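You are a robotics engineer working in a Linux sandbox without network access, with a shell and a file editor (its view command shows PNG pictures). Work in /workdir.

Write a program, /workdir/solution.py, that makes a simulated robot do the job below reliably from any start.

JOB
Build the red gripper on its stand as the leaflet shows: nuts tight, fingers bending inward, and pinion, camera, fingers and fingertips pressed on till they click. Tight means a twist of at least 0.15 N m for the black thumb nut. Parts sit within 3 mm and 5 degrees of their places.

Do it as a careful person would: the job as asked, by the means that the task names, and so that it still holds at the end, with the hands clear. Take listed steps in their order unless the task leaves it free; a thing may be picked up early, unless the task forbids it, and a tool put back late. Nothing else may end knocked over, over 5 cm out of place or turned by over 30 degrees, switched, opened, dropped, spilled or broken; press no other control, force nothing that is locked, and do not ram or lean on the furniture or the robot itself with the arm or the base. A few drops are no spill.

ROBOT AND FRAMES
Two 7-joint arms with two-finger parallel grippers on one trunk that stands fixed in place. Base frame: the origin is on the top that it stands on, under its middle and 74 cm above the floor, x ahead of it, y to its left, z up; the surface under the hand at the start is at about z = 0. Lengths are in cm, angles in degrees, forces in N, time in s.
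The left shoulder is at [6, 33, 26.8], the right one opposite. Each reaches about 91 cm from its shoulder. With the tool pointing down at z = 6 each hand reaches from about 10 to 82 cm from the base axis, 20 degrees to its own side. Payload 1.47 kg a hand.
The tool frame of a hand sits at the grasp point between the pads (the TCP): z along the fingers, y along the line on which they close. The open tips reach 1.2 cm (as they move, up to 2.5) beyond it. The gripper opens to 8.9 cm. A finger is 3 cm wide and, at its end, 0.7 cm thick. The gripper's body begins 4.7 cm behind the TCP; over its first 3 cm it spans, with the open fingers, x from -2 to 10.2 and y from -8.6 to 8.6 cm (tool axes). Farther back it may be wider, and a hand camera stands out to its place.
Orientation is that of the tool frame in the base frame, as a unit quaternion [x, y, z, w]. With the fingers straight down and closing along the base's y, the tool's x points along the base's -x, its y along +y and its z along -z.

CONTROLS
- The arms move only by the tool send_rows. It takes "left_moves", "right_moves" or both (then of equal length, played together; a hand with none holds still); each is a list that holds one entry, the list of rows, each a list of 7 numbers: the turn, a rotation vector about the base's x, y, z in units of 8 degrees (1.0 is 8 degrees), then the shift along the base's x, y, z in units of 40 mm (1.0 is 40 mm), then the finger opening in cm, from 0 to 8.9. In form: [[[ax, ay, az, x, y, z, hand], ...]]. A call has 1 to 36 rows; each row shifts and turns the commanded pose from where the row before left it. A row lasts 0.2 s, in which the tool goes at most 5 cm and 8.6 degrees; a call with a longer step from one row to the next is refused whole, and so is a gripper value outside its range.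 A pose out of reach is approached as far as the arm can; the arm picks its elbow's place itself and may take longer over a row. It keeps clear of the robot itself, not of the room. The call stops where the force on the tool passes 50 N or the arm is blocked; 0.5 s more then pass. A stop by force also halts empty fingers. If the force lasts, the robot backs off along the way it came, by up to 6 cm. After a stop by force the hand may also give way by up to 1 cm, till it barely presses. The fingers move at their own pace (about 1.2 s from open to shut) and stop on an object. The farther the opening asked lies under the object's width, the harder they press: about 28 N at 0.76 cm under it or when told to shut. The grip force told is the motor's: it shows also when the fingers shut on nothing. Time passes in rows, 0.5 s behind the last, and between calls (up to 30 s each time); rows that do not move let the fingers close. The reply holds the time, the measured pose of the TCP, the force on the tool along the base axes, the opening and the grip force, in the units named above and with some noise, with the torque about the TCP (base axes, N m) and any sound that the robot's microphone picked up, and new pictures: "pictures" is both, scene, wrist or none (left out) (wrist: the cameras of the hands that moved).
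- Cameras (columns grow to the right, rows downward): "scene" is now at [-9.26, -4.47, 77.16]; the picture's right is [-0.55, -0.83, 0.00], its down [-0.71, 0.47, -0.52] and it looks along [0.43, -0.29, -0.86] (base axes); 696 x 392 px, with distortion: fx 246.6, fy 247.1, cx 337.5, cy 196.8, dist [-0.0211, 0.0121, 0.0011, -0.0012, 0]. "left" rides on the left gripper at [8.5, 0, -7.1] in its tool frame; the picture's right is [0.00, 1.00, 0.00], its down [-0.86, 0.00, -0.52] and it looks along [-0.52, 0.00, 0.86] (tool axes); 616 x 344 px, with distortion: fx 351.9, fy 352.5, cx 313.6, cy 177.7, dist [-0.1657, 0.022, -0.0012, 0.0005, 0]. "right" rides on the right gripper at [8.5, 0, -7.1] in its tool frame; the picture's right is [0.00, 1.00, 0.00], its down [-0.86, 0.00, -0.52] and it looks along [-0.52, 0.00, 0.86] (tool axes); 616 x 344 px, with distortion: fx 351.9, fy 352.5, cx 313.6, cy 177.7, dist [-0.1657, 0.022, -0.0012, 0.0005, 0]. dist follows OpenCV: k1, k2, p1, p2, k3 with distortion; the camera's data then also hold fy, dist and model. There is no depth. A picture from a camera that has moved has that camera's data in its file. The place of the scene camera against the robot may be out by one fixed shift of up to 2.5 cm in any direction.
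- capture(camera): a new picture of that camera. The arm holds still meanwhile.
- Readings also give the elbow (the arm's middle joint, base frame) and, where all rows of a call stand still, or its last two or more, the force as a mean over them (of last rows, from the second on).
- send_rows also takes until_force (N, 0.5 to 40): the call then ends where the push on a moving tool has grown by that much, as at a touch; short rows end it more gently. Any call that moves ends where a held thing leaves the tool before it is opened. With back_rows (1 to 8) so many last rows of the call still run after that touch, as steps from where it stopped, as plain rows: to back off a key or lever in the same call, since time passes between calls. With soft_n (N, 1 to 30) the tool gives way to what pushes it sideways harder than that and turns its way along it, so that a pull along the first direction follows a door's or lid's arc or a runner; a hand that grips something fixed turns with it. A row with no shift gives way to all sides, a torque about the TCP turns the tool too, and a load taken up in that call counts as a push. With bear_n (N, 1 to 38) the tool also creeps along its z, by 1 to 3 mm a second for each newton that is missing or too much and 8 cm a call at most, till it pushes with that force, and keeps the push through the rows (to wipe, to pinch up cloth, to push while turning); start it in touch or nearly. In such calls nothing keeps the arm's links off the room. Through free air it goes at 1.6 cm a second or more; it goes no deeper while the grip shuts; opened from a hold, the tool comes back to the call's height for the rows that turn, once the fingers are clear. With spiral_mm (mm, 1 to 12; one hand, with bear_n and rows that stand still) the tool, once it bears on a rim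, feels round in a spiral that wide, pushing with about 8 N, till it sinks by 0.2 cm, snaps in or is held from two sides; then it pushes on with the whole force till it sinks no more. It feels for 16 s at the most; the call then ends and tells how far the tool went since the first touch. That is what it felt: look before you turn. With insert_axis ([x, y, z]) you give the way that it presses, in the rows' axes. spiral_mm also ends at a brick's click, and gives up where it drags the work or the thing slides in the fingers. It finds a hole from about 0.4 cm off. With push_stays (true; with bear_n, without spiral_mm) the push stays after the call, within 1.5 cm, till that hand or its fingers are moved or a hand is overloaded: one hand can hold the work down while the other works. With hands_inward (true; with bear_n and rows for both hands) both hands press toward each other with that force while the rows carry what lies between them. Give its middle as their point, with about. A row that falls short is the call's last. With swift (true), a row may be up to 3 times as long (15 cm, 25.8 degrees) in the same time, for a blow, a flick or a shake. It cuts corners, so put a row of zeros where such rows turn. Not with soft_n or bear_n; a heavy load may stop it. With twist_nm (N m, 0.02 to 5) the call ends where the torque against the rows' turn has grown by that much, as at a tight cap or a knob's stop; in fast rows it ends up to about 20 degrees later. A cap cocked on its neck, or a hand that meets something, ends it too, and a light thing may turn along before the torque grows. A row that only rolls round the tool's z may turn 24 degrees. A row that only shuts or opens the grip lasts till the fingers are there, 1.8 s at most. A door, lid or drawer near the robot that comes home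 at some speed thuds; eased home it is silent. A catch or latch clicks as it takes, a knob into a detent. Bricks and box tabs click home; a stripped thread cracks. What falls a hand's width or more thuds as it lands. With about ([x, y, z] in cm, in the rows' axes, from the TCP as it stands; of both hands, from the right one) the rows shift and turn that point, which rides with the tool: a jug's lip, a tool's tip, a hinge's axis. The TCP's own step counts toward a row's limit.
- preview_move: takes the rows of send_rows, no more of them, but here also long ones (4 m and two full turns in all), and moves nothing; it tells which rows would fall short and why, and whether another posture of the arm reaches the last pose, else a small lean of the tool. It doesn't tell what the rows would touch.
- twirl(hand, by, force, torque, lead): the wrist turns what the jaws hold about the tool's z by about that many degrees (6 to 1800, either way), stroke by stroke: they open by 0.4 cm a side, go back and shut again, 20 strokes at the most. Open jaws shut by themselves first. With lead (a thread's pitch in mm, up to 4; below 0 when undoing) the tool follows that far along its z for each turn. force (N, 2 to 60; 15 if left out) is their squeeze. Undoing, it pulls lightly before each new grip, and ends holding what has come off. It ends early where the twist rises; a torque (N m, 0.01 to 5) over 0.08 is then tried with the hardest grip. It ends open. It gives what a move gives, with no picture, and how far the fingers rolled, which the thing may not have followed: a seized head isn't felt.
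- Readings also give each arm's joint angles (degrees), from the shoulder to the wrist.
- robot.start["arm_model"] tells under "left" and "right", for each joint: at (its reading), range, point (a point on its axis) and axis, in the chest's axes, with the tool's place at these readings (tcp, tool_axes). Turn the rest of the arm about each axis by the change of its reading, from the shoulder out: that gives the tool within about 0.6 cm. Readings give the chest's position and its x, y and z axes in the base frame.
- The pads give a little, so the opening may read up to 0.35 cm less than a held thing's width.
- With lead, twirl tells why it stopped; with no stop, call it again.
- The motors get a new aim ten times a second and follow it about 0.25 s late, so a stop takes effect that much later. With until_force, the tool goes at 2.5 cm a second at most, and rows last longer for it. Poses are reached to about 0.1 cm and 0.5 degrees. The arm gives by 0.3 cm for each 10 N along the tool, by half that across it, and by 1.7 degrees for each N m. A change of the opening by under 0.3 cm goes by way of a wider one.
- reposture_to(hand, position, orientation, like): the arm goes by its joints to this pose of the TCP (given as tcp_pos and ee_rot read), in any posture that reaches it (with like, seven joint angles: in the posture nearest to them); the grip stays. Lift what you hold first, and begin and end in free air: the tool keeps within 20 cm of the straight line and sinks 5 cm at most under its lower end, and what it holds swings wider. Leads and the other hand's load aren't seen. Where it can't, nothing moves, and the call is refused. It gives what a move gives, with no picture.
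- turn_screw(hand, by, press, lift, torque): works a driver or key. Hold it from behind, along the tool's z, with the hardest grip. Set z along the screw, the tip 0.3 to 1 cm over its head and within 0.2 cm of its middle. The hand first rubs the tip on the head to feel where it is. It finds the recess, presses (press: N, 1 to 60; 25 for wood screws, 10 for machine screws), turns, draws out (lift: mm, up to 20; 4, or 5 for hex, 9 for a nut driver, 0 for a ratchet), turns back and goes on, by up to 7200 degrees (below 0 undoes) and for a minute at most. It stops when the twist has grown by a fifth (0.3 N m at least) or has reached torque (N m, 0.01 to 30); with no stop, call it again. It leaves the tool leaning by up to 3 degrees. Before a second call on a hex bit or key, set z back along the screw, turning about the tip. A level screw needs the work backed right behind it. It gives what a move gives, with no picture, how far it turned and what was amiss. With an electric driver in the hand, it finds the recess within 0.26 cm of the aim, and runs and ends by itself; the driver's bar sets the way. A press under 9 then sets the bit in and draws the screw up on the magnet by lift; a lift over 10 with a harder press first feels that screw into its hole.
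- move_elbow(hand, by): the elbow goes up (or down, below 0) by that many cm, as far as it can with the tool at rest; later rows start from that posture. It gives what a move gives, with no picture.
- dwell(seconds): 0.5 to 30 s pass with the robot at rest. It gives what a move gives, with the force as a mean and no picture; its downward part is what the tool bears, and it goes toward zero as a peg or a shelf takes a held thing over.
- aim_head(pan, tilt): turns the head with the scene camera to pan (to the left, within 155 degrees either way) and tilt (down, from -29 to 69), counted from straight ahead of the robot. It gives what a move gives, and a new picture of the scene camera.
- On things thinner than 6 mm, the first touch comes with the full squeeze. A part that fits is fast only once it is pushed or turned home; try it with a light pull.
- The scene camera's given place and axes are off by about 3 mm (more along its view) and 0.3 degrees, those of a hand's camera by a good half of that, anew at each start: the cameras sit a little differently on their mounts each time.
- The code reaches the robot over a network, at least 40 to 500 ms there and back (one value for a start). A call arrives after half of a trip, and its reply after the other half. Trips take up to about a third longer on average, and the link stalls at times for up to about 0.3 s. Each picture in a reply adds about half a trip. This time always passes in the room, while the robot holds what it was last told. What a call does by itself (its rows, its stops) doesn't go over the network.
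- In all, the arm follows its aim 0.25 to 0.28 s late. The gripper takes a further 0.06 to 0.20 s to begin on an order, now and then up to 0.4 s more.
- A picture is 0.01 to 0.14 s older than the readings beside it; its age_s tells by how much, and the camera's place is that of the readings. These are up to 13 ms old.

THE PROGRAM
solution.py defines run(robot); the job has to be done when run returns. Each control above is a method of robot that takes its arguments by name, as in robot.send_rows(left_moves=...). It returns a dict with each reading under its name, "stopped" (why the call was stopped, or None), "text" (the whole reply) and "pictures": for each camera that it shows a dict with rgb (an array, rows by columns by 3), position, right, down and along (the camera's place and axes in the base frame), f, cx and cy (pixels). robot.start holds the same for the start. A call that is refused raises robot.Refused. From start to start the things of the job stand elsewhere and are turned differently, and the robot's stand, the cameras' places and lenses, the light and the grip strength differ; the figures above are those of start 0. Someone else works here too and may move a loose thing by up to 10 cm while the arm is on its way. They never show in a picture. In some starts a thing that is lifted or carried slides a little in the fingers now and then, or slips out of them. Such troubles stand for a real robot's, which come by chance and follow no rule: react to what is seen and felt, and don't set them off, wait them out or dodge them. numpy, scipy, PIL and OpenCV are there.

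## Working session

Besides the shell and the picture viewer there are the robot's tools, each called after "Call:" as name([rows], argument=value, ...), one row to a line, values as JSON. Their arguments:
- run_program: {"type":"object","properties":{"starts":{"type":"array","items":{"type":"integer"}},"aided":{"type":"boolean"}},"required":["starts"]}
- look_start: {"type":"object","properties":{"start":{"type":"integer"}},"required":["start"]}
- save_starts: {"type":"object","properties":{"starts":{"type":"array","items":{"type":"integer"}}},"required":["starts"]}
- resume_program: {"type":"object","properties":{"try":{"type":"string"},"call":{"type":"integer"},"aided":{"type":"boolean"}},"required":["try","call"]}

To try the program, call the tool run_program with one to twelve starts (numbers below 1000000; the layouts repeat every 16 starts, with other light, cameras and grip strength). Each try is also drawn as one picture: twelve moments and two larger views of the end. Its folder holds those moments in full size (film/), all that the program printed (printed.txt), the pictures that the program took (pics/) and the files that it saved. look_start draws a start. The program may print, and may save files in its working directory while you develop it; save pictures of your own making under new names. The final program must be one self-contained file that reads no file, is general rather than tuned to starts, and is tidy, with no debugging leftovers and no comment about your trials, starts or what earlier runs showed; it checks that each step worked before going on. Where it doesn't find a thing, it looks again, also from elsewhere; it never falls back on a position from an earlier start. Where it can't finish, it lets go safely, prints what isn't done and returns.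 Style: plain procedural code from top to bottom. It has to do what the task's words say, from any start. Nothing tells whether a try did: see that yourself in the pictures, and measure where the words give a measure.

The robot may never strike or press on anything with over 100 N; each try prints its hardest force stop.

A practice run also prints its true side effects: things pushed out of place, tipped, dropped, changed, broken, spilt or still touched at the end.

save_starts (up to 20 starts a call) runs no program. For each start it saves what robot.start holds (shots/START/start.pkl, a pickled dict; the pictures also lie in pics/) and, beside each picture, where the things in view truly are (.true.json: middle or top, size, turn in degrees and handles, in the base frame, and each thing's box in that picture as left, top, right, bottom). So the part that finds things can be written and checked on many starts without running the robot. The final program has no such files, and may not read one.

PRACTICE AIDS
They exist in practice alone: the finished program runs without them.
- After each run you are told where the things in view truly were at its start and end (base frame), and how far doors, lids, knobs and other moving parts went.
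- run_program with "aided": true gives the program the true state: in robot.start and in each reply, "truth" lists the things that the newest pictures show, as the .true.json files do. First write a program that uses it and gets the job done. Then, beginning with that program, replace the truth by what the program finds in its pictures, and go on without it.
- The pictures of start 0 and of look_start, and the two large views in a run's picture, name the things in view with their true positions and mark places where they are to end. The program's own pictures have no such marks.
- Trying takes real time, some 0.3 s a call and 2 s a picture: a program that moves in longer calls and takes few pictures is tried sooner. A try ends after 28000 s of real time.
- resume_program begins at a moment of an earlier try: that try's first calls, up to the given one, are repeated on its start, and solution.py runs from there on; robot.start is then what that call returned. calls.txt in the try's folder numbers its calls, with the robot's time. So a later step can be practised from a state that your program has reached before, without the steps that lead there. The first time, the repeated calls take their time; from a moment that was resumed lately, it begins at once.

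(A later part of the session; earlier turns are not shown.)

```bash
cd /workdir; cat src/60_grasp.py; cat src/40_kin.py
```

```text
# ---------------------------------------------------------------- choosing a grip and a stance

# The pinches of each part: the axis along which the fingers close, the width, the patch that they touch (the x and y of
# its middle, half its length, its bottom and top) and a cost. Those that cost 5 or more serve only to move a part about.
PINCHES = {
    "driver": [(0, 1.16, 0, 0, 1.68, 1.85, 3.16, 0), (1, 3.36, 0, 0, 0.58, 1.85, 3.16, 2)],
    "servo": [(1, 2.16, 0, 0, 1.98, 1.85, 3.36, 0), (0, 3.96, 0, 0, 1.08, 1.85, 3.36, 2)],
    "sleeve": [(1, 1.38, 0, 0, 0, 0.5, 2.19, 0)],
    "deck": [(1, 5.0, 0, 0, 1.5, 0.2, 1.56, 0), (1, 7.8, 6.15, 0, 0.45, 0.15, 0.6, 7), (1, 7.8, -6.15, 0, 0.45, 0.15, 0.6, 7)],
    "pinion": [(1, 2.0, 0, 0, 0, 0.28, 0.86, 0)],
    "slider": [(1, 1.18, 0, 0, 0.59, 1.15, 3.02, 0), (0, 1.18, 0, 0, 0.59, 1.15, 3.02, 3),
               (1, 2.9, 0, -0.65, 0.9, 0.15, 0.86, 5), (1, 1.14, 3.5, -1.53, 1.0, 0.15, 0.86, 6)],
    "cover": [(1, 5.0, 0, 0, 1.5, 0.15, 0.79, 0), (1, 7.8, 6.15, 0, 0.45, 0.15, 0.79, 7), (1, 7.8, -6.15, 0, 0.45, 0.15, 0.79, 7)],
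    "nut": [(1, 2.0, 0, 0, 0, 0.8, 1.96, 0)],
    "camera": [(1, 2.14, 0, 0, 0, 0.4, 1.32, 0)],
    "finger": [(1, 2.16, 0, 0, 1.08, 0.45, 1.77, 0), (1, 1.36, 1.11, 0, 0.39, 4.55, 5.7, 5), (0, 0.78, 1.11, 0, 0.68, 4.55, 5.7, 5)],
    "fingertip": [(0, 1.48, 0, 0, 1.03, 0.3, 1.98, 0), (1, 2.06, 0, 0, 0.74, 0.3, 1.98, 0)],
}
# The grips that are tried, first the plain ones and then all: leans, shifts along the pads, lifts, and the slack of the fingers.
TIERS = [((0, 15, -15), (0,), (0,), 1.0), ((0, 15, -15, 30, -30, -36, 45, 58), (0, 0.45, -0.45, 0.9, -0.9), (0, 0.7), 0.6)]


def tilt_of(pose):
    return np.degrees(np.arccos(np.clip(pose[2, 2], -1, 1)))


def pad_floor(grip, width):
    """The height of the fingertips' lowest corner."""
    return carry(grip, [[-1.55, 0, tip_reach(width)], [1.55, 0, tip_reach(width)]])[:, 2].min()


def grips_on(kind, pose, leans, shifts, lifts):
    """Tool poses that grip the part at this pose; those with the same key hold it alike."""
    own, grips = [obstacle(solid, pose) for solid in SHAPES[kind]["solids"]], []
    spinning = kind in ROUND and abs(pose[2, 2]) > 0.995
    for number, (axis, width, x, y, half, bottom, top, cost) in enumerate(PINCHES[kind]):
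        closing = np.cross(pose[:3, 2], [0, 0, 1]) if kind in ROUND and not spinning else pose[:3, axis]
        if abs(closing[2]) > 0.12:
            continue
        patch = carry(pose, [[x + along * axis, y + along * (1 - axis), z]
                             for along in np.linspace(-half, half, 5) for z in np.linspace(bottom, top, 9)])
        floor, tip, found = max(0.15, patch[:, 2].min() * (pose[2, 2] > 0.99)), tip_reach(width), []
        for turn, lean, shift, lift in product((0,) if spinning else (0, 180), leans, shifts, lifts):
            grip = (frame(*patch.mean(0), np.degrees(np.arctan2(-closing[0], closing[1])) + turn) @ DOWN
                    @ nudge(turn=(0, lean, 0)) @ frame(1.8 * np.sin(np.radians(lean)) + shift, 0, -tip))
            grip = raised(grip, max(floor, patch[:, 2].min() - 1.0) + lift - pad_floor(grip, width))
            inside = carry(inverse(grip), patch)
            bite = np.minimum(1.5 - np.abs(inside[:, 0]), tip - inside[:, 2]).max()
            if bite > 0.25:
                found.append(dict(pose=grip, width=width, point=carry(inverse(pose), patch.mean(0)),
                                  key=(number, 0 if kind in TWO_WAY and tilt_of(pose) < 8 and not x else turn, lean, shift, lift),
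                                  cost=cost + abs(lean) / 6 + 1.5 * abs(shift) + lift + 0.5 / bite))
        if found:
            free = gaps(placed_balls(np.array([grip["pose"] for grip in found]), hand_balls(width + 0.4)), own) > 0.05
            grips += [grip for grip, clear in zip(found, free) if clear]
    spins = [frame(*pose[:2, 3], 0, yaw) @ frame(*-pose[:2, 3]) for yaw in range(0, 360, 15 if spinning else 360)]
    return [dict(grip, pose=spin @ grip["pose"]) for grip in grips for spin in spins]


def face_pairs(kind, pose):
    """Each pair of parallel faces on a part: a frame between them with y across, the width, and points of their common patch."""
    for solid, axis in product(SHAPES[kind]["solids"], (0, 2) if kind in ROUND else (0, 1, 2)):
        low, high = solid.min((0, 1)), solid.max((0, 1))
        across, width = np.eye(3)[axis], (high - low)[axis]
        points = np.array(list(product(*np.linspace(low, high, 15)[1:-1].T))) * (1 - across) + across * (low + high) / 2
        points = np.unique(points[np.maximum(*[depth_in([faces(solid)], points + side * width * across) for side in (0.5, -0.5)]) < 0.01], axis=0)
        for spin in range(0, 180, 30) if kind in ROUND and not axis else (0,):
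            if 0.55 < width < 8 and len(points) > 8 and np.ptp(points, axis=0).max() > 0.5:
                middle = nudge(points.mean(0), [(0, 0, 90), (0, 0, 0), (90, 0, 0)][axis])
                yield pose @ frame(yaw=spin) @ middle, width, carry(inverse(middle), points)


def free_grips(w, thing):
    """Tool poses that grip a part however it lies, with room for the fingers to go in and for the hand to go straight up."""
    kind, back, grips = thing["kind"], inverse(thing["pose"]), []
    for middle, width, patch in face_pairs(kind, thing["pose"]):
        found, tip = [], tip_reach(width)
        for roll, turn in product(range(0, 360, 15), (0, 180)):
            turned = nudge(turn=(0, roll, 0)) @ frame(yaw=turn)
            points, lean = carry(inverse(turned), patch), 180 - tilt_of(middle @ turned)
            for share, bite in product((0, 0.5, -0.5, 1, -1), (0.4, 0.8, 1.3)) if lean < 64 else ():
                shift = share * (np.abs(points[:, 0]).max() + 0.5)
                depths = points[np.abs(points[:, 0] - shift) < 1.3, 2]
                if len(depths) and bite < np.ptp(depths) + 0.5:
                    pose = middle @ turned @ frame(shift, 0, depths.min() + bite - tip)
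                    lever = norm((carry(pose, [0, 0, tip - bite]) - middle_of(kind, thing["pose"]))[:2])
                    found.append(dict(pose=pose, width=width, point=carry(back, middle[:3, 3]), key=(len(grips), len(found)),
                                      cost=3 + lean / 8 + 1 / bite + 2 * abs(share) + 0.5 * lever))
        poses = np.array([grip["pose"] for grip in found]).reshape(-1, 4, 4)
        balls, free = hand_balls(width + 0.5), np.ones(len(poses), bool)
        for distance in (0, 0.6, 1.3, 2.5, 5) if found else ():
            free &= gaps(placed_balls(backed(poses, distance, 0), balls), thing["obstacles"]) > 0.05
            placed = placed_balls(raised(poses, distance), balls)
            free &= (gaps(placed, surroundings(w, thing)) > 0.08) & ((placed[..., 2] - placed[..., 3]).min(1) > 0.1)
        grips += [grip for grip, clear in zip(found, free) if clear]
    return sorted(grips, key=lambda grip: grip["cost"])[:800]


def backed(poses, distance, plumb):
    """The tool drawn back from these poses: straight up as far as plumb, and then along its own axis."""
    up = min(distance, plumb)
    return raised(poses, up) @ frame(z=up - distance)


def stances(w, hand, grips, skip=None, rise=7.0, slack=1.0, plumb=np.inf):
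    """The ways in which this arm can come down to these grips, the easiest first."""
    obstacles, found = surroundings(w, skip), []
    grips = [grip for grip in grips if norm(carry(grip["pose"], [0, 0, -28])[:2] - SHOULDERS[hand]) < 74]
    for width in {grip["width"] for grip in grips}:
        chosen, balls = [grip for grip in grips if grip["width"] == width], hand_balls(width + slack)
        poses = np.array([grip["pose"] for grip in chosen])
        room_behind = lambda poses, distance: room_for_hand(w, hand, backed(poses, distance, plumb), balls, obstacles)
        room = room_behind(poses, 0)
        for distance in (0.9, 1.8, 3, 5, rise):
            if distance <= rise and (room > 0.08).any():
                room[room > 0.08] = np.minimum(room[room > 0.08], room_behind(poses[room > 0.08], distance))
        live = np.flatnonzero(room > 0.08)
        if not len(live):
            continue
        rises, lofty = rise + np.array([0, 2, 4, 7, 11]), np.zeros((5, len(poses)))
        lofty[:, live] = np.minimum.accumulate([room_behind(poses[live], distance) > 0.08 for distance in rises])
        lofty[:, live] *= np.minimum([room_behind(poses[live], distance) for distance in rises], 2.0)
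        rises = rises[(lofty - 0.03 * rises[:, None]).argmax(0)]
        tops = np.array([backed(pose, distance, plumb) for pose, distance in zip(poses, rises)])
        for style, penalty in STYLES:
            if not len(live):
                break
            low, low_spare = postures(w, hand, poses[live], style)
            high, high_spare = postures(w, hand, tops[live], seed=low)
            spare = np.minimum(low_spare, high_spare)
            clear = np.minimum(room_for_arm(w, hand, low, obstacles), room_for_arm(w, hand, high, obstacles))
            good = (spare > 3) & (clear > 0.8)
            for k, index in zip(np.flatnonzero(good), live[good]):
                cost = (chosen[index]["cost"] + penalty + 1 / (room[index] + 0.1) + 12 / spare[k] + 1 / clear[k]
                        + 2 * (2 - lofty[:, index].max()) + max(0, low[k, 0] - 50) / 8
                        + 1.5 * max(0, 25 - norm(carry(poses[index], [0, 0, -25])[:2] - SHOULDERS[OTHER[hand]])))
                found.append(dict(chosen[index], hand=hand, cost=cost, room=room[index], slack=slack, angles=low[k],
                                  rise=rises[index], plumb=plumb, top=tops[index], top_angles=high[k]))
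            live = live[~good]
    return sorted(found, key=lambda stance: stance["cost"] + effort(w, stance))


def effort(w, stance):
    """The cost of getting to a stance; high where the arm has failed at a posture like it."""
    hand, angles = stance["hand"], stance["top_angles"]
    misses = [np.abs(angles - failed) for other, failed in w.shunned if other == hand]
    failures = sum((miss[:6].max() < 15) + (miss.max() < 25) for miss in misses)
    return np.abs((angles - joints(w, hand)) * [1, 1, 1, 1, 1, 1, 0.4]).max() / 100 + (hand != w.busy) + 4 * failures


def mounting_costs(w, step, tier):
    """For each hand and way of holding the part, how hard it is to put it in."""
    if tier not in step["costs"]:
        leans, shifts, lifts, slack = TIERS[tier]
        centred = step["kind"] == "nut"
        grips = grips_on(step["kind"], goal_of(step), (0,) if centred else leans[:3], (0,) if centred else shifts, lifts)
        grips, costs = [grip for grip in grips if PINCHES[step["kind"]][grip["key"][0]][-1] < 5], {}
        for hand in OTHER:
            for stance in stances(w, hand, grips, rise=step["depth"] + 3, slack=0.7):
                costs[hand, stance["key"]] = min(stance["cost"], costs.get((hand, stance["key"]), 99))
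        step["costs"][tier] = costs
    return step["costs"][tier]


def period_of(kind):
    """The turn about its own axis after which a part looks the same again."""
    return 1e-6 if kind in ROUND else 180 if kind in TWO_WAY else 360


def symmetries(kind):
    spins = [frame(yaw=yaw) for yaw in range(0, 360, 15 if kind in ROUND else 180 if kind in TWO_WAY else 360)]
    flip = frame(z=SHAPES[kind]["corners"][:, 2].max()) @ DOWN
    return spins + [spin @ flip for spin in spins if kind in REVERSIBLE]


def setting(kind, in_hand, width, overhang=0.35):
    """The most upright way to put the held part on the bench: the part's resting pose and the tool's, or None.

    The fingertips may reach below the part by overhang."""
    for rest in sorted(RESTS[kind], key=tilt_of):
        grips = rest @ np.array(symmetries(kind)) @ inverse(in_hand)
        grips = grips[(np.abs(grips[:, 2, 1]) < 0.15) & (grips[:, 2, 2] < 0) & (grips[:, 2, 0] > -0.6) & (grips[:, 2, 0] < 0.88)]
        grip = max(grips, key=lambda grip: min(pad_floor(grip, width), 0.1) - abs(grip[2, 1]), default=None)
        if grip is not None and pad_floor(grip, width) > -overhang:
            return rest, raised(grip, max(0, 0.1 - pad_floor(grip, width)))
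    return None


def on_stand(w, thing):
    """Whether a dropped part lies on the stand or leans against it, so that it has to be lifted straight up."""
    corners = carry(thing["pose"], SHAPES[thing["kind"]]["corners"])
    return thing.get("perched") and (corners[:, 2].min() > 0.4 or depth_in([solid["planes"] for solid in w.stand["obstacles"]], corners).min() < 1)


def plan_pick(w, step, thing, near=None):
    """The best stance in which to take this part, or None. It is direct if the part can be put in as it is then held;
    otherwise the part has to be set down elsewhere first, and more upright if it has tipped over."""
    kind, pose, best, tilts, high = thing["kind"], thing["pose"], None, {}, on_stand(w, thing)
    rise = max(7, stack_top(w) + 1.5 - min(solid["low"][2] for solid in thing["obstacles"])) if high else 7
    close = lambda grip: near is None or (norm((grip["pose"] - near["pose"])[:3, 3]) < 2 and norm(turn_between(grip["pose"], near["pose"])) < 12)
    for tier, (leans, shifts, lifts, slack) in enumerate(TIERS):
        choices = [(grips_on(kind, pose, leans, shifts, lifts), np.inf if high else 0.9), (free_grips(w, thing) if thing.get("perched") and tier else [], 0)]
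        costs = mounting_costs(w, step, tier)
        for stance in [stance for hand, (grips, plumb) in product([near["hand"]] if near else OTHER, choices)
                       for stance in stances(w, hand, filter(close, grips), thing, rise, slack, plumb)]:
            key = stance["key"]
            if key not in tilts:
                way = setting(kind, inverse(stance["pose"]) @ pose, stance["width"])
                tilts[key] = tilt_of(way[0]) if way else np.inf
            mounting = costs.get((stance["hand"], key), np.inf) if tilt_of(pose) < 8 else np.inf
            moving = min(costs.values(), default=20) + 7 + tilts[key] / 4 + 2 * step["moves"]
            stance.update(direct=mounting < moving, tilt=tilts[key], total=stance["cost"] + effort(w, stance) + min(mounting, moving))
            if stance["total"] < (best["total"] if best else np.inf):
                best = stance
        if best and best["direct"] and best["total"] < 10:
            break
    return best


def plan_push(w, thing):
    """The best stance from which the side of the shut fingers can push this part to where it has more room, or None."""
    corners, obstacles, pushes = carry(thing["pose"], SHAPES[thing["kind"]]["corners"]), surroundings(w, thing), []
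    middle, tip = middle_of(thing["kind"], thing["pose"]), tip_reach(0)
    for yaw in range(0, 360, 10):
        way = frame(yaw=yaw)[:3, 0]
        room = gaps(np.array([np.c_[corners + gone * way, np.zeros(len(corners))] for gone in range(9)]), obstacles)
        room, spot = room[:room.argmax() + 1], middle + way * (((corners - middle) @ way).min() - 2)
        if room.min() > min(0.3, room[0] - 0.1) and room[-1] > room[0] + 0.8:
            for turn, lean, inset in product((0, 180), (0, 45, -45, 52, -52), (0.55, 0.2)):
                pose = frame(*spot[:2], 0, yaw + turn) @ DOWN @ nudge(turn=(lean, 0, 0)) @ frame(z=inset - tip)
                pose = raised(pose, 0.17 + 0.7 * abs(pose[2, 1]) - carry(pose, [0, 0, tip])[2])
                pushes.append(dict(pose=pose, width=0, shove=(len(room) - 0.6) * way, cost=-4 * room[-1] - 10 * inset))
    options = [stance for hand in OTHER for stance in stances(w, hand, pushes, thing, slack=0, plumb=0.9)]
    for stance in sorted(options, key=lambda stance: stance["cost"] + effort(w, stance)):
        path = [nudge(share * stance["shove"]) @ pose for share in np.linspace(0, 1, 5) for pose in (stance["pose"], stance["top"])]
        if room_for_hand(w, stance["hand"], path, hand_balls(0), obstacles).min() > 0.08:
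            return stance
    return None


def goal_of(step):
    """Where the part belongs; a slider midway between its rail and the pinion."""
    base = step["base"]["pose"]
    aside = carry(inverse(base), step["beside"]["pose"][:3, 3])[1] / 2 if "beside" in step else 0
    return base @ frame(y=aside) @ step["offset"]


def place_of(step):
    """Where the leaflet has the part, counted from the stand alone."""
    return place_of(step["base"]) @ step["offset"] if "base" in step else step["pose"]


def leaflet_steps(stand):
    """The leaflet's steps: each part, what it goes onto and where, and how far it slides on."""
    def step(kind, base, offset, depth, **more):
        slack = 0.8 if kind == "nut" else 0.55 * depth if kind in CLICKING else 0.35
        return dict(kind=kind, base=base, offset=offset, depth=depth, slack=slack, costs={}, slides=0, moves=0, removals=0, **more)

    servo = step("servo", stand, frame(-1, 0, HOUSING_TOP - 1.4), 1.4)
    deck = step("deck", stand, frame(z=DECK_BOTTOM), STUD_TOP - DECK_BOTTOM)
    pinion = step("pinion", servo, frame(1, 0, DECK_FLOOR - HOUSING_TOP + 1.4), 0.8)
    sliders = [step("slider", deck, frame(yaw=yaw) @ frame(-3.5, 0, DECK_FLOOR - DECK_BOTTOM), 1.0, beside=pinion) for yaw in (0, 180)]
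    cover = step("cover", stand, frame(z=COVER_BOTTOM), 2.05)
    fingers = [step("finger", slider, frame(z=COVER_TOP + 0.14 - DECK_FLOOR), 1.14) for slider in sliders]
    return [step("driver", stand, frame(3.6, 0, HOUSING_TOP - 1.4), 1.4), servo,
            *[step("sleeve", stand, frame(x, y, HOUSING_TOP), STUD_TOP - HOUSING_TOP) for x, y in STUDS],
            deck, pinion, *sliders, cover,
            *[step("nut", stand, frame(x, y, COVER_TOP), STUD_TOP - COVER_TOP) for x, y in STUDS],
            step("camera", cover, frame(z=0.79), 0.64), *fingers,
            *[step("fingertip", finger, frame(1.11, 0, 4.37), 1.33) for finger in fingers]]
# ---------------------------------------------------------------- the robot's body and the room for it

SHOULDERS = {"left": np.array([6.0, 33.0]), "right": np.array([6.0, -33.0])}
OTHER = {"left": "right", "right": "left"}
DOWN = np.diag([-1.0, 1.0, -1.0, 1.0])
MOUNT = nudge((8.5, 0, -7.1), (0, -31.07, 0)) @ frame(yaw=90)
WIDE = 8.9
# Ways to hold the arm, with their costs: elbow up; elbow to a side; wrist turned over, which reaches near the shoulder.
STYLES = [((0, 5, 0, 120, 0, 55, 180), 0), ((30, -15, -45, 160, -40, 35, 205), 4), ((20, -5, -35, 160, 150, -25, 0), 6),
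          ((-30, -15, 45, 160, 40, 35, 155), 7), ((-20, -5, 35, 160, -150, -25, 0), 9)]


def tip_reach(opening):
    """How far the fingertips stand out beyond the TCP; the fingers swing on 5.5 cm links."""
    return np.sqrt(5.5 ** 2 - (opening / 2 - 0.9) ** 2) - 2.98


def finger_solids(opening):
    y, tip = opening / 2, tip_reach(opening)
    return [faces(prism(side * outline, z0, z1)) for side in (1, -1) for outline, z0, z1 in (
        (rectangle(-1.6, 1.6, y, y + 0.7), tip - 4.1, tip), (rectangle(-0.9, 0.9, y, y + 1.25), tip - 4.1, tip - 0.9),
        (rectangle(-1.6, 1.6, y, y + 2.5), -7, tip - 3.7))]


def hand_balls(opening):
    """The hand as balls (x, y, z, radius) in the tool frame."""
    y, tip = opening / 2, tip_reach(opening)
    elbow = np.array([np.interp(opening, [0, 2, 5, WIDE], [4.4, 5.3, 6.5, 7.8]),
                      np.interp(opening, [0, 2, 5, WIDE], [-4.1, -4.4, -5.0, -6.7])])
    half = [(x, y + 0.32, tip - up, 0.32) for x in (-1.25, -0.62, 0, 0.62, 1.25) for up in (0.32, 0.9, 1.6, 2.4, 3.2)]
    half += [(x, y + 0.6, tip - up, 0.6) for x in (-0.35, 0.35) for up in (1.5, 2.3, 3.1)]
    half += [(x, y + 1.0, tip - 4.4, 0.85) for x in (-0.75, 0.75)]
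    half += [(0, *(elbow + share * ([y + 1.1, tip - 4.4] - elbow)), 0.95) for share in (0, 0.3, 0.6)]
    half += [(x, side, -6.0, 1.45) for x in (-0.9, 0.6, 2.2) for side in (0, 2, 4)]
    half += [(0.2, 1.8, z, 3.8) for z in (-8.5, -11.5, -14.5)]
    half = np.array(half)
    boom = [(9.4, 0, -8.3, 2.2), (7, 0, -10, 1.2), (5, 0, -11.2, 1.2), (-4.2, 0, -9, 2), (-4.2, 0, -11, 2)]
    return np.vstack([half, half * [1, -1, 1, 1], boom])


def trunk_solids():
    solids = [prism(circle(4.95, corners=16), 0, 5.7), prism(circle(2.8, corners=12), 5.7, 10),
              box(-8, 7.45, -2.75, 2.75, 9.5, 10.9), prism(circle(3.45, -8, 0, 12), 7, 10.9),
              prism(circle(1.8, -0.3, 0, 12), 10, 45, circle(1.9, -8.9, 0, 12)),
              prism(circle(2, -8.9, 0, 8), 45, 70, circle(4, -13, 0, 8)), box(-22, 0, -10, 10, 68, 95)]
    for x, y in SHOULDERS.values():
        solids += [prism(circle(6.5, x, y, 16), 0, 1.2), prism(circle(4.9, x, y, 16), 0, 30),
                   box(x - 10, x, y - 3, y + 3, 0, 7)]
    return solids


def obstacle(solid, pose=np.eye(4)):
    corners = carry(pose, solid.reshape(-1, 3))
    return dict(planes=faces(corners), low=corners.min(0), high=corners.max(0))


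def forward(w, hand, angles):
    """For rows of joint angles: the tool's poses, and a point on each joint's axis with that axis."""
    model = w.arm_model[hand]
    turns = np.radians(np.atleast_2d(angles) - model["at"])
    turned, shift = np.tile(np.eye(3), (len(turns), 1, 1)), np.tile(w.chest, (len(turns), 1))
    points, axes = [], []
    for point, axis, turn in zip(np.array(model["point"]), np.array(model["axis"]), turns.T):
        cross = np.cross(np.eye(3), axis / norm(axis))
        points.append(turned @ point + shift)
        axes.append(turned @ axis)
        turned = turned @ (np.eye(3) + np.sin(turn)[:, None, None] * cross
                           + (1 - np.cos(turn))[:, None, None] * (cross @ cross))
        shift = points[-1] - turned @ point
    poses = np.tile(np.eye(4), (len(turns), 1, 1))
    poses[:, :3, :3] = turned @ np.array(model["tool_axes"]).T
    poses[:, :3, 3] = turned @ model["tcp"] + shift
    return poses, np.stack(points, 1), np.stack(axes, 1)


def postures(w, hand, poses, style=STYLES[0][0], seed=None):
    """Joint angles for these tool poses, and how far each set keeps off the limits (below 0: out of reach)."""
    poses = np.array(poses).reshape(-1, 4, 4)
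    side = 1 if hand == "right" else -1
    if seed is None:
        out = poses[:, :2, 3] - 20 * poses[:, :2, 2] - SHOULDERS[hand]
        bearing = np.degrees(np.arctan2(out[:, 1], out[:, 0]))
        yaw = np.degrees(np.arctan2(-poses[:, 0, 1], poses[:, 1, 1]))
        angles = np.tile(np.array(style, float), (len(poses), 1))
        angles[:, 0] += side * bearing
        angles[:, 6] += side * (bearing - yaw)
    else:
        angles = np.array(seed, float) + np.zeros((len(poses), 7))
    error = np.ones((len(poses), 6))
    for _ in range(30):
        live = np.flatnonzero(norm(error) > 0.02)
        if not len(live):
            break
        now, points, axes = forward(w, hand, angles[live])
        turn = Rotation.from_matrix(poses[live, :3, :3] @ now[:, :3, :3].transpose(0, 2, 1)).as_rotvec()
        error[live] = np.c_[poses[live, :3, 3] - now[:, :3, 3], 20 * turn]
        slopes = np.concatenate([np.cross(axes, now[:, None, :3, 3] - points), 20 * axes], 2)
        slopes[:, 2] = 0
        step = np.degrees(slopes @ np.linalg.solve(slopes.transpose(0, 2, 1) @ slopes + np.eye(6), error[live, :, None]))
        angles[live] += step[..., 0] / np.maximum(1, np.abs(step).max(1) / 25)
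    if seed is None:
        angles[:, [0, 6]] = wrap(angles[:, [0, 6]])
    limits = np.array(w.arm_model[hand]["range"], float)
    limits[1, 0], limits[3, 0] = -80, 20
    spare = np.minimum(angles - limits[:, 0], limits[:, 1] - angles).min(1)
    return angles, np.where(norm(error) < 0.1, spare, -99.0)


def arm_balls(w, hand, angles):
    poses, points, axes = forward(w, hand, angles)
    shoulder, elbow, wrist, flange = points[:, 1], points[:, 3], points[:, 5], points[:, 6]
    crook = wrist - axes[:, 4] * ((wrist - elbow) * axes[:, 4]).sum(1, keepdims=True)
    balls = [(shoulder + share * (elbow - shoulder), 9.0) for share in (0.4, 0.7, 1)]
    balls += [(crook + share * (wrist - crook), 7.5) for share in (0, 0.25, 0.5, 0.75, 1)]
    balls += [(flange - back * poses[:, :3, 2], 5.0) for back in (3, 7, 11)]
    return poses, np.stack([np.c_[centre, np.full(len(centre), radius)] for centre, radius in balls], 1)


def gaps(balls, obstacles, cap=4.0):
    """For each row of balls, the least distance to the obstacles."""
    flat = balls.reshape(-1, 4)
    least = np.full(len(flat), cap)
    low, high = flat[:, :3] - flat[:, 3:] - cap, flat[:, :3] + flat[:, 3:] + cap
    lowest, highest = low.min(0), high.max(0)
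    for thing in obstacles:
        if (lowest < thing["high"]).all() and (highest > thing["low"]).all():
            near = np.flatnonzero(((low < thing["high"]) & (high > thing["low"])).all(1))
            outside = norm(np.maximum(0, np.maximum(thing["low"] - flat[near, :3], flat[near, :3] - thing["high"])))
            distance = np.maximum(depth_in([thing["planes"]], flat[near, :3]), np.where(outside > 0, outside, -9))
            least[near] = np.minimum(least[near], distance - flat[near, 3])
    return least.reshape(balls.shape[:-1]).min(-1)


def placed_balls(poses, balls):
    centres = np.einsum("nij,bj->nbi", poses[:, :3, :3], balls[:, :3]) + poses[:, None, :3, 3]
    return np.concatenate([centres, np.broadcast_to(balls[:, 3:], centres.shape[:2] + (1,))], 2)


def resting(w, hand):
    """The angles at which this arm waits while the other works."""
    return w.rest.get(hand, w.read[hand + "_joint angles"])


def room_for_arm(w, hand, angles, obstacles):
    """The least distance from the arm's links to the obstacles and the other arm, and from the hand to its upper arm."""
    poses, balls = arm_balls(w, hand, angles)
    other = arm_balls(w, OTHER[hand], resting(w, OTHER[hand]))[1][0]
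    between = norm(balls[:, :, None, :3] - other[:, :3]) - balls[:, :, None, 3] - other[:, 3]
    body, shoulder = placed_balls(poses, hand_balls(3)[hand_balls(3)[:, 3] > 1.9]), np.array([*SHOULDERS[hand], 26.8])
    upper, offsets = balls[:, 2:3, :3] - shoulder, body[..., :3] - shoulder
    along = np.clip((offsets * upper).sum(2) / (upper * upper).sum(2), 0, 1)
    folded = (norm(offsets - along[..., None] * upper) - body[..., 3]).min(1) - 7.8 - 2.5 * (np.atleast_2d(angles)[:, 2] > 15)
    return np.min([gaps(balls[:, 1:], obstacles), between.min((1, 2)), folded], axis=0)


def room_for_hand(w, hand, poses, balls, obstacles):
    """The least distance from these balls of the hand to the obstacles, the other arm, the columns and the bench."""
    placed = placed_balls(np.array(poses).reshape(-1, 4, 4), balls)
    pose, links = arm_balls(w, OTHER[hand], resting(w, OTHER[hand]))
    least = gaps(placed, obstacles)
    above, radii = np.maximum(0, placed[..., 2] - 28), placed[..., 3]
    zones = [((0, 0), np.where(radii > 0.7, 7.6, 6.3)), ((1.4, 0), np.minimum(5.85 + 0.1 * placed[..., 2], 6.7))]
    for shoulder, (shift, keep_off) in product(SHOULDERS.values(), zones):
        least = np.minimum(least, (np.hypot(norm(placed[..., :2] - shoulder - shift), above) - radii - keep_off).min(1))
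    big = placed[:, balls[:, 3] > 0.9]
    for ball in np.vstack([links[0], np.r_[carry(pose[0], [2, 0, -7]), 11.0]]):
        least = np.minimum(least, (norm(big[..., :3] - ball[:3]) - big[..., 3] - ball[3]).min(1))
    return np.minimum(least, (big[..., 2] - big[..., 3]).min(1))
```

```bash
cd /workdir; cat src/45_move.py src/47_travel.py src/62_search.py src/90_run.py
```

```text
# ---------------------------------------------------------------- moving and looking

def order(w, name, **arguments):
    reply = getattr(w.robot, name)(**arguments)
    w.read.update(reply)
    w.heard += "".join(line for line in reply["text"].splitlines() if line.startswith("heard"))
    return reply


def offset_of(w, hand):
    """How far the tool's place as its camera tells it lies from its reading."""
    return np.median(w.offsets[hand], axis=0)


def tool(w, hand):
    pose = np.eye(4)
    pose[:3, :3] = Rotation.from_quat(w.read[hand + "_ee_rot"]).as_matrix()
    pose[:3, 3] = w.read[hand + "_tcp_pos"] + offset_of(w, hand)
    return pose


def joints(w, hand):
    return np.array(w.read[hand + "_joint angles"], float)


def opening_of(w, hand):
    return w.read[hand + "_gripper_width"]


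def raised(pose, height):
    return frame(z=height) @ pose


def between(start, end, share):
    pose = nudge(turn=share * turn_between(start, end)) @ start
    pose[:3, 3] = start[:3, 3] + share * (end[:3, 3] - start[:3, 3])
    return pose


def play(w, hand, poses, **options):
    """Sends one row for each of these poses of the tool, and keeps track of the pose that the robot then aims at."""
    legs = list(zip([w.aim[hand], *poses], poses))
    rows = np.array([[*turn_between(a, b) / 8, *(b[:3, 3] - a[:3, 3]) / 4, w.grip[hand]] for a, b in legs])
    reply = order(w, "send_rows", **{hand + "_moves": [rows.tolist()]}, **options)
    w.aim[hand] = tool(w, hand) if reply["stopped"] or "out of reach" in reply["text"] or "bear_n" in options else poses[-1]
    if "row's line" in (reply["stopped"] or ""):
        passed = [between(a, b, share) for a, b in legs for share in np.linspace(0, 1, 12)]
        w.aim[hand] = min(passed, key=lambda pose: norm(pose[:3, 3] - tool(w, hand)[:3, 3]))
    return reply


def eased(length, pace):
    """Shares of a way, for rows that go at most pace cm each and that ease in and out."""
    count = int(np.clip(np.ceil(length / pace * 1.6), 2, 30))
    return (1 - np.cos(np.linspace(0, np.pi, count + 1)[1:])) / 2


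def glide(w, hand, goal, pace=2.0, **options):
    start = w.aim[hand]
    length = max(norm(goal[:3, 3] - start[:3, 3]), norm(turn_between(start, goal)) / 2.5)
    return play(w, hand, [between(start, goal, share) for share in eased(length, pace)], **options)


def set_grip(w, hand, opening):
    w.grip[hand] = float(np.clip(opening, 0, WIDE))
    return play(w, hand, [w.aim[hand]])


def jump(w, hand, pose, angles):
    """One move by the joints; False if the robot refuses it or stops short."""
    try:
        reply = order(w, "reposture_to", hand=hand, position=list(map(float, pose[:3, 3] - offset_of(w, hand))),
                      orientation=list(map(float, Rotation.from_matrix(pose[:3, :3]).as_quat())),
                      like=list(map(float, angles)))
    except w.robot.Refused:
        return False
    w.aim[hand] = tool(w, hand) if reply["stopped"] else pose
    return not reply["stopped"]


def look(w, hand):
    view = make_view(order(w, "capture", camera=hand)["pictures"][hand], w.correction[hand])
    view.update(hand=hand, tool=view["told"] @ inverse(MOUNT),
                blockers=[(finger_solids(opening_of(w, hand)), inverse(MOUNT @ w.correction[hand]))])
    w.offsets[hand].append(view["tool"][:3, 3] - w.read[hand + "_tcp_pos"])
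    return view


def overview(w, picture):
    """A picture of the head's camera, with the arms that stand in its way as balls."""
    arms = [[*arm_balls(w, hand, joints(w, hand))[1][0], [*carry(tool(w, hand), [2, 0, -7]), 11], [*SHOULDERS[hand], 27, 9]]
            for hand in OTHER]
    return dict(make_view(picture, np.eye(4)), arms=np.vstack(arms))
# ---------------------------------------------------------------- finding a way for the arm

def surroundings(w, skip=None):
    return w.fixed + w.clutter + [part for thing in w.things if thing is not skip for part in thing["obstacles"]]


def load_balls(w, hand):
    """The hand at its present opening, with what it holds."""
    balls = hand_balls(opening_of(w, hand))
    if w.held and w.held["hand"] == hand:
        inside = SHAPES[w.held["kind"]]["points"][::6]
        balls = np.vstack([balls, np.c_[carry(w.held["in_hand"], inside), np.full(len(inside), 0.3)]])
    return balls


def room_at(w, hand, angles, balls, obstacles):
    poses = forward(w, hand, angles)[0]
    return np.minimum(room_for_arm(w, hand, angles, obstacles), room_for_hand(w, hand, poses, balls, obstacles))


def room_on_leg(w, hand, start, end, balls, obstacles):
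    """The least room, up to 2 cm, while the joints turn straight from one posture to the other; tight ends don't count."""
    angles = np.linspace(start, end, 3 + int(np.abs(end - start).max() / 2.5))
    room = room_at(w, hand, angles, balls, obstacles)
    places = forward(w, hand, angles)[0][:, :3, 3]
    needed = np.minimum(room[0] + 0.1 * norm(places - places[0]), room[-1] + 0.1 * norm(places - places[-1]))
    return room[room < needed - 0.4].min(initial=2.0) if places[:, 2].min() > places[[0, -1], 2].min() - 4 else 0.0


def way_points(w, hand, start, end):
    """Postures with the tool upright: above the start and the end, and at other bearings, with either's wrist roll."""
    ends, places, rolls = forward(w, hand, [start, end])[0], [], []
    for pose in ends:
        out = pose[:2, 3] - 20 * pose[:2, 2] - SHOULDERS[hand]
        places += [(*(SHOULDERS[hand] + out * min(max(norm(out), 27), radius) / norm(out)), max(height, pose[2, 3]))
                   for height, radius in ((16, 70), (23, 70), (32, 64), (22, 48), (23, 35), (36, 33), (28, 21), (58, 27))]
    for bearing, (height, radius) in product(range(-120, 121, 40), ((22, 46), (36, 33), (28, 21), (16, 25))):
        places.append((frame(*SHOULDERS[hand], height, bearing) @ frame(radius))[:3, 3])
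    angles, spare = postures(w, hand, [frame(*place, 180) @ DOWN for place in places])
    angles = angles[(spare > -50) & (angles[:, 3] > 20) & (angles[:, 3] < 178)]
    rolls = [np.clip(wrap(given[6] + given[4] * (abs(given[4]) > 60)), -170, 170) for given in (start, end)]
    return np.array([[*posture[:6], roll] for posture in angles for roll in rolls])


def leg_name(start, end):
    return tuple(np.round(np.r_[start, end] / 4))


def find_way(w, hand, end, verdicts):
    """Postures to pass through on the way to the end posture, or None; verdicts holds the room known of single legs."""
    start, balls, obstacles = joints(w, hand), load_balls(w, hand), surroundings(w)

    def room(a, b):
        if leg_name(a, b) not in verdicts:
            verdicts[leg_name(a, b)] = room_on_leg(w, hand, a, b, balls, obstacles)
        return verdicts[leg_name(a, b)]

    if room(start, end) == 2:
        return [end]
    nodes = way_points(w, hand, start, end)
    nodes = np.vstack([start, end, nodes[room_at(w, hand, nodes, balls, obstacles) > 1.5]])
    lengths, narrow = 40 + np.abs((nodes[:, None] - nodes) * [1, 1, 1, 1, 0.7, 0.7, 0.4]).max(2), set()
    for _ in range(400):
        before, way = dijkstra(lengths, indices=0, return_predecessors=True)[1], [1]
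        if before[1] < 0:
            break
        while way[0]:
            way.insert(0, before[way[0]])
        leg = next((leg for leg in zip(way, way[1:]) if leg not in narrow and room(*nodes[list(leg)]) < 2), None)
        if leg is None:
            return list(nodes[way[1:]])
        narrow.add(leg)
        lengths[leg] = lengths[leg] + 200 if room(*nodes[list(leg)]) > 1 else 0
    return None


def follow_leg(w, hand, start, end, pose, limit):
    """Turns the joints straight to the end posture, in pieces whose arcs stay within limit of their chords."""
    places = forward(w, hand, np.linspace(start, end, 9))[0][:, :3, 3]
    arc = norm(places - np.linspace(places[0], places[-1], 9)).max()
    if arc < limit and np.abs(end - start)[:6].max() < 100:
        if jump(w, hand, forward(w, hand, end)[0][0] if pose is None else pose, end):
            return True
        if w.read["stopped"] or arc < 3 or limit < 5:
            return False
        limit = 4.5
    middle = (start + end) / 2
    return follow_leg(w, hand, start, middle, None, limit) and follow_leg(w, hand, middle, end, pose, limit)


def step_out(w, hand):
    """A short straight move to where the arm has more room; False if there is none."""
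    shifts = [frame(yaw=yaw)[:3, :3] @ [out, 0, up] for yaw in range(0, 360, 45) for out, up in ((0, 4), (3, 3), (5, 0.5))]
    paths = np.array([[nudge(share * shift) @ w.aim[hand] for share in (0, 0.25, 0.5, 0.75, 1)] for shift in shifts])
    angles, spare = postures(w, hand, paths, seed=joints(w, hand))
    room = room_at(w, hand, angles, load_balls(w, hand), surroundings(w)).reshape(-1, 5)
    gain = np.where((spare.reshape(-1, 5)[:, 1:].min(1) > 1) & (room.min(1) > room[:, 0] - 0.2), room[:, -1] - room[:, 0], -9)
    return gain.max() > -0.2 and not glide(w, hand, paths[gain.argmax(), -1])["stopped"]


def travel(w, hand, pose, angles):
    """Takes the tool through free air to this pose, with the arm at these angles; tries other ways where one is refused."""
    verdicts, w.read["stopped"] = {}, None
    for attempt in range(6):
        way = find_way(w, hand, angles, verdicts)
        if way is None or attempt == 3:
            log("  no way", hand, joints(w, hand), angles, attempt)
            cramped = room_at(w, hand, joints(w, hand)[None], load_balls(w, hand), surroundings(w))[0] < 1.8
            if not ((cramped or way) and attempt < 4 and step_out(w, hand)):
                break
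            continue
        for start, end in zip([joints(w, hand)] + way, way):
            if not follow_leg(w, hand, start, end, pose if end is way[-1] else None, 8 if w.held else 14):
                verdicts[leg_name(start, end)] = verdicts[leg_name(joints(w, hand), end)] = 0.0
                break
        else:
            return True
        if w.read["stopped"]:
            return False
    w.shunned.append((hand, angles))
    return False


def park(w, hand):
    """Takes the arm as far from the middle of the bench as the room allows."""
    side = 1 if hand == "left" else -1
    poses = np.array([frame(*SHOULDERS[hand], height, side * bearing) @ frame(radius, 0, 0, 180) @ DOWN
                      for bearing in range(-60, 101, 10) for height, radius in ((36, 31), (36, 46), (56, 27), (56, 38))])
    angles, spare = postures(w, hand, poses)
    free = np.flatnonzero((spare > 3) & (room_at(w, hand, angles, hand_balls(WIDE), w.fixed) > 3.5))
    centres = np.concatenate([arm_balls(w, hand, angles)[1][:, 2:, :3], poses[:, None, :3, 3]], 1)
    merit = sum(norm(centres - probe).min(1) for probe in ([32, side * 15, 22], [12, 0, 45])) - 0.1 * poses[:, 2, 3]
    parked = any(travel(w, hand, poses[k], angles[k]) for k in sorted(free, key=lambda k: -merit[k])[:24:2])
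    w.rest[hand] = joints(w, hand)
    return parked


def use_arm(w, hand):
    """Gets the other arm out of the way."""
    if w.busy != hand:
        park(w, OTHER[hand])
    w.busy = hand
# ---------------------------------------------------------------- looking again

def candidates(w, kind):
    """The loose parts of this kind: first one that has been dropped, then the surest and nearest."""
    return sorted([thing for thing in loose_things(w) if thing["kind"] == kind and thing["score"] > 0.8],
                  key=lambda thing: 0.004 * apart(thing, w.stand) - thing["score"] - thing.get("perched", 0))


def peer(w, spot, views, slant=12):
    """A picture of this spot from above, at about this slant and from another side than the views, or None."""
    solids, poses = [solid for thing in built_things(w) for solid in thing["obstacles"]], []
    column = np.array([[*spot[:2], z] for z in np.arange(max(1.0, spot[2]), 17, 0.5)])
    inside = np.flatnonzero(depth_in([solid["planes"] for solid in solids], column) < 0.4)
    target, walls = column[[inside.max(initial=-1) + 1]], [solid["planes"] for solid in w.fixed + solids]
    for distance, slope, yaw in product((23, 30), (0, 18, 36, 50), range(0, 360, 30)):
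        eye = frame(*target[0], yaw) @ DOWN @ nudge(turn=(0, 31 - slope, 0)) @ nudge(-MOUNT[:3, 3]) @ MOUNT @ frame(z=-distance)
        if not hidden(walls, target, eye[:3, 3], 0.3)[0]:
            repeats = sum(norm(eye[:3, 3] - view["pose"][:3, 3]) < 8 + slant / 3 for view in views)
            poses.append(dict(pose=eye @ inverse(MOUNT), width=WIDE, cost=distance / 4 + abs(slope - slant) / 12 + 6 * repeats))
    options = [stance for hand in OTHER for stance in stances(w, hand, poses, rise=0, slack=0) if stance["room"] > 1.8]
    for stance in sorted(options, key=lambda stance: stance["cost"] + effort(w, stance))[:3]:
        use_arm(w, stance["hand"])
        if w.grip[stance["hand"]] < WIDE and step_clear(w, stance["hand"], WIDE):
            set_grip(w, stance["hand"], WIDE)
        if travel(w, stance["hand"], stance["pose"], stance["angles"]):
            return look(w, stance["hand"])
    return None


def step_clear(w, hand, opening):
    """Whether the fingers can open this far where the hand is now."""
    return room_for_hand(w, hand, tool(w, hand), hand_balls(opening), surroundings(w))[0] > 0.3


def lose(w, thing):
    """Gives up the known place of a part that may have shifted, or that was taken for something else."""
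    forget(w, thing)
    w.refuted.append(thing)
    w.hints.append((thing["kind"], middle_of(thing["kind"], thing["pose"])))
    w.missing.append(thing["kind"])
    w.looked = []


def inspect(w, step, thing):
    """Looks at a part that may have been dropped from all sides, to settle how it lies."""
    views = []
    for _ in range(4):
        views += filter(None, [peer(w, middle_of(thing["kind"], thing["pose"]), views, 46)])
    thing["inspected"] = True
    if len(views) > 1:
        pose, score = likeliest_pose(w, views, thing, goal_of(step))
        log("  inspected", thing["kind"], middle_of(thing["kind"], pose), pose[:3, 2], score, len(views))
        if score < 0.5:
            return lose(w, thing)
        thing.update(pose=pose, merit=9, sharpness=12, perched=True)
        add_thing(w, thing)


def suspects(w, kind):
    """The places where a missing part of this kind may be, each with a rank: the lower, the likelier."""
    hints = [place for lost, place in w.hints[::-1] if lost == kind]
    spots = [(0.2 * age - 0.5, place) for age, place in enumerate(hints)]
    spots += [(rank + 0.7, place + frame(yaw=yaw)[:3, 0] * 9) for rank, place in spots for yaw in range(0, 360, 90)]
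    spots += [(0.9 - thing["scores"].get(kind, 0) + 0.4 * (thing["sharpness"] > 14), thing["pose"][:3, 3])
              for thing in loose_things(w) if thing["scores"].get(kind, 0) > 0.5 and not among(thing, candidates(w, kind))]
    size = np.ptp(SHAPES[kind]["corners"], axis=0).max()
    spots += [(0.3 + abs(np.log(norm((lump["high"] - lump["low"])[:2]) / (1.4 * size + 2))) / 2,
               (lump["high"] + lump["low"]) / [2, 2, np.inf]) for lump in w.clutter]
    cells = bench_cells(w)
    unseen = morph(w.ground == 0, cv2.MORPH_OPEN, 3)[tuple(np.int32((cells[:, :2] - GRID[0, 0, :2]) * 2).T)]
    spots += [(0.5, cell) for cell in cells[unseen]]
    remote = lambda place: min([norm((place - hint)[:2]) / 25 for hint in hints] or [norm(place[:2] - w.stand["pose"][:2, 3]) / 70])
    return [(rank + remote(place), place) for rank, place in spots if on_bench(w, place)]


def look_for(w, kind):
    """Looks for one more part of this kind, first in the likeliest places and then all over the bench."""
    known, views, guess = len(candidates(w, kind)), [], None
    w.tipped.add(kind)
    for view in check_stand(w, kind) if kind in w.dropped else ():
        notice(w, view)
    for _ in range(18):
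        if len(candidates(w, kind)) > known:
            return True
        ranks = suspects(w, kind) + [(-1.7, guess)] * (guess is not None)
        ranks = [(rank + 0.8 * sum(norm((place - other)[:2]) < 4 for other in w.looked), place) for rank, place in ranks]
        if not ranks:
            break
        place = min(ranks, key=lambda pair: pair[0])[1]
        view = peer(w, place, views)
        w.looked.append(place)
        log("  peer", kind, place, view is not None)
        if view:
            views.append(view)
            notice(w, view)
            if kind in w.dropped and len(views) > 1 and len(candidates(w, kind)) <= known:
                guess = find_astray(w, kind, views[-6:], [place for lost, place in w.hints if lost == kind])
    if len(candidates(w, kind)) > known:
        return True
    for view in sweep(w, 20, bench_cells(w), (0, 90, -90, 160), 4):
        notice(w, view)
        if len(candidates(w, kind)) > known:
            return True
    return False


# ---------------------------------------------------------------- the job

def new_world(robot):
    w = SimpleNamespace(robot=robot, read=dict(robot.start), arm_model=robot.start["arm_model"],
                        chest=np.array(robot.start["chest position"]), fixed=[obstacle(solid) for solid in trunk_solids()],
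                        things=[], clutter=[], ground=np.zeros(GRID.shape[:2], np.int8), stripe=np.inf, stand=None,
                        held=None, busy=None, rest={}, calibrated=set(), correction={hand: np.eye(4) for hand in OTHER},
                        grip={hand: WIDE for hand in OTHER}, offsets={hand: [np.zeros(3)] for hand in OTHER}, heard="",
                        before=[], hints=[], looked=[], refuted=[], shunned=[], tipped=set(), dropped=set(), missing=[])
    w.aim = {hand: tool(w, hand) for hand in OTHER}
    return w


def look_over_bench(w):
    find_bench(w)
    cells = bench_cells(w)
    w.clutter = [obstacle(box(-300, 300, w.bounds[1, 1] - 38, 400, 0, 27), w.bench)]
    views = list(sweep(w, 33, cells[carry(inverse(w.bench), cells)[:, 1] < w.bounds[1, 1] - 12]))
    learn_bench(w, views)
    find_leaflets(w, views)
    pose = find_stand(w, views)
    if pose is None:
        return False
    w.stand = add_thing(w, dict(kind="stand", pose=pose, built=True))
    for view in views:
        notice(w, view)
    return True


def build(w, steps):
    """Takes the leaflet's steps in their order, as far as they work."""
    for number, step in enumerate(steps):
        if not step.get("built"):
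            checkpoint(w, steps, number)
            w.before, w.looked, w.shunned, w.heard = [], [], [], ""
            try:
                done = mount(w, step)
            except w.robot.Refused as refusal:
                print("The robot refused a move:", refusal)
                done = False
            if not done:
                return


def stand_back(w, steps):
    """Puts down what a hand may still hold and takes the arm away from the work."""
    if holding(w) and not set_down(w, next(step for step in steps if not step.get("built"))) and holding(w):
        hand = w.held["hand"]
        glide(w, hand, raised(w.aim[hand], -w.aim[hand][2, 3]), until_force=5)
        set_grip(w, hand, w.held["opening"] + 1)
        glide(w, hand, raised(w.aim[hand], 10))
        w.held = None
    if w.busy:
        park(w, w.busy)


def report(steps):
    missing = [step["kind"] for step in steps if not step.get("built")]
    loose = [step["kind"] for step in steps if step.get("built") and not step.get("fast")]
    if missing:
        print("Not done: these parts are not on the stand:", ", ".join(missing))
    if loose:
        print("Not done: these parts may not be tight, clicked in or fully down:", ", ".join(loose))
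    if not missing and not loose:
        print("The gripper is built.")


def run(robot):
    w = new_world(robot)
    if not look_over_bench(w):
        print("Not done: the gripper's stand wasn't found, so nothing was built.")
        return
    steps = leaflet_steps(w.stand)
    build(w, steps)
    stand_back(w, steps)
    report(steps)
```

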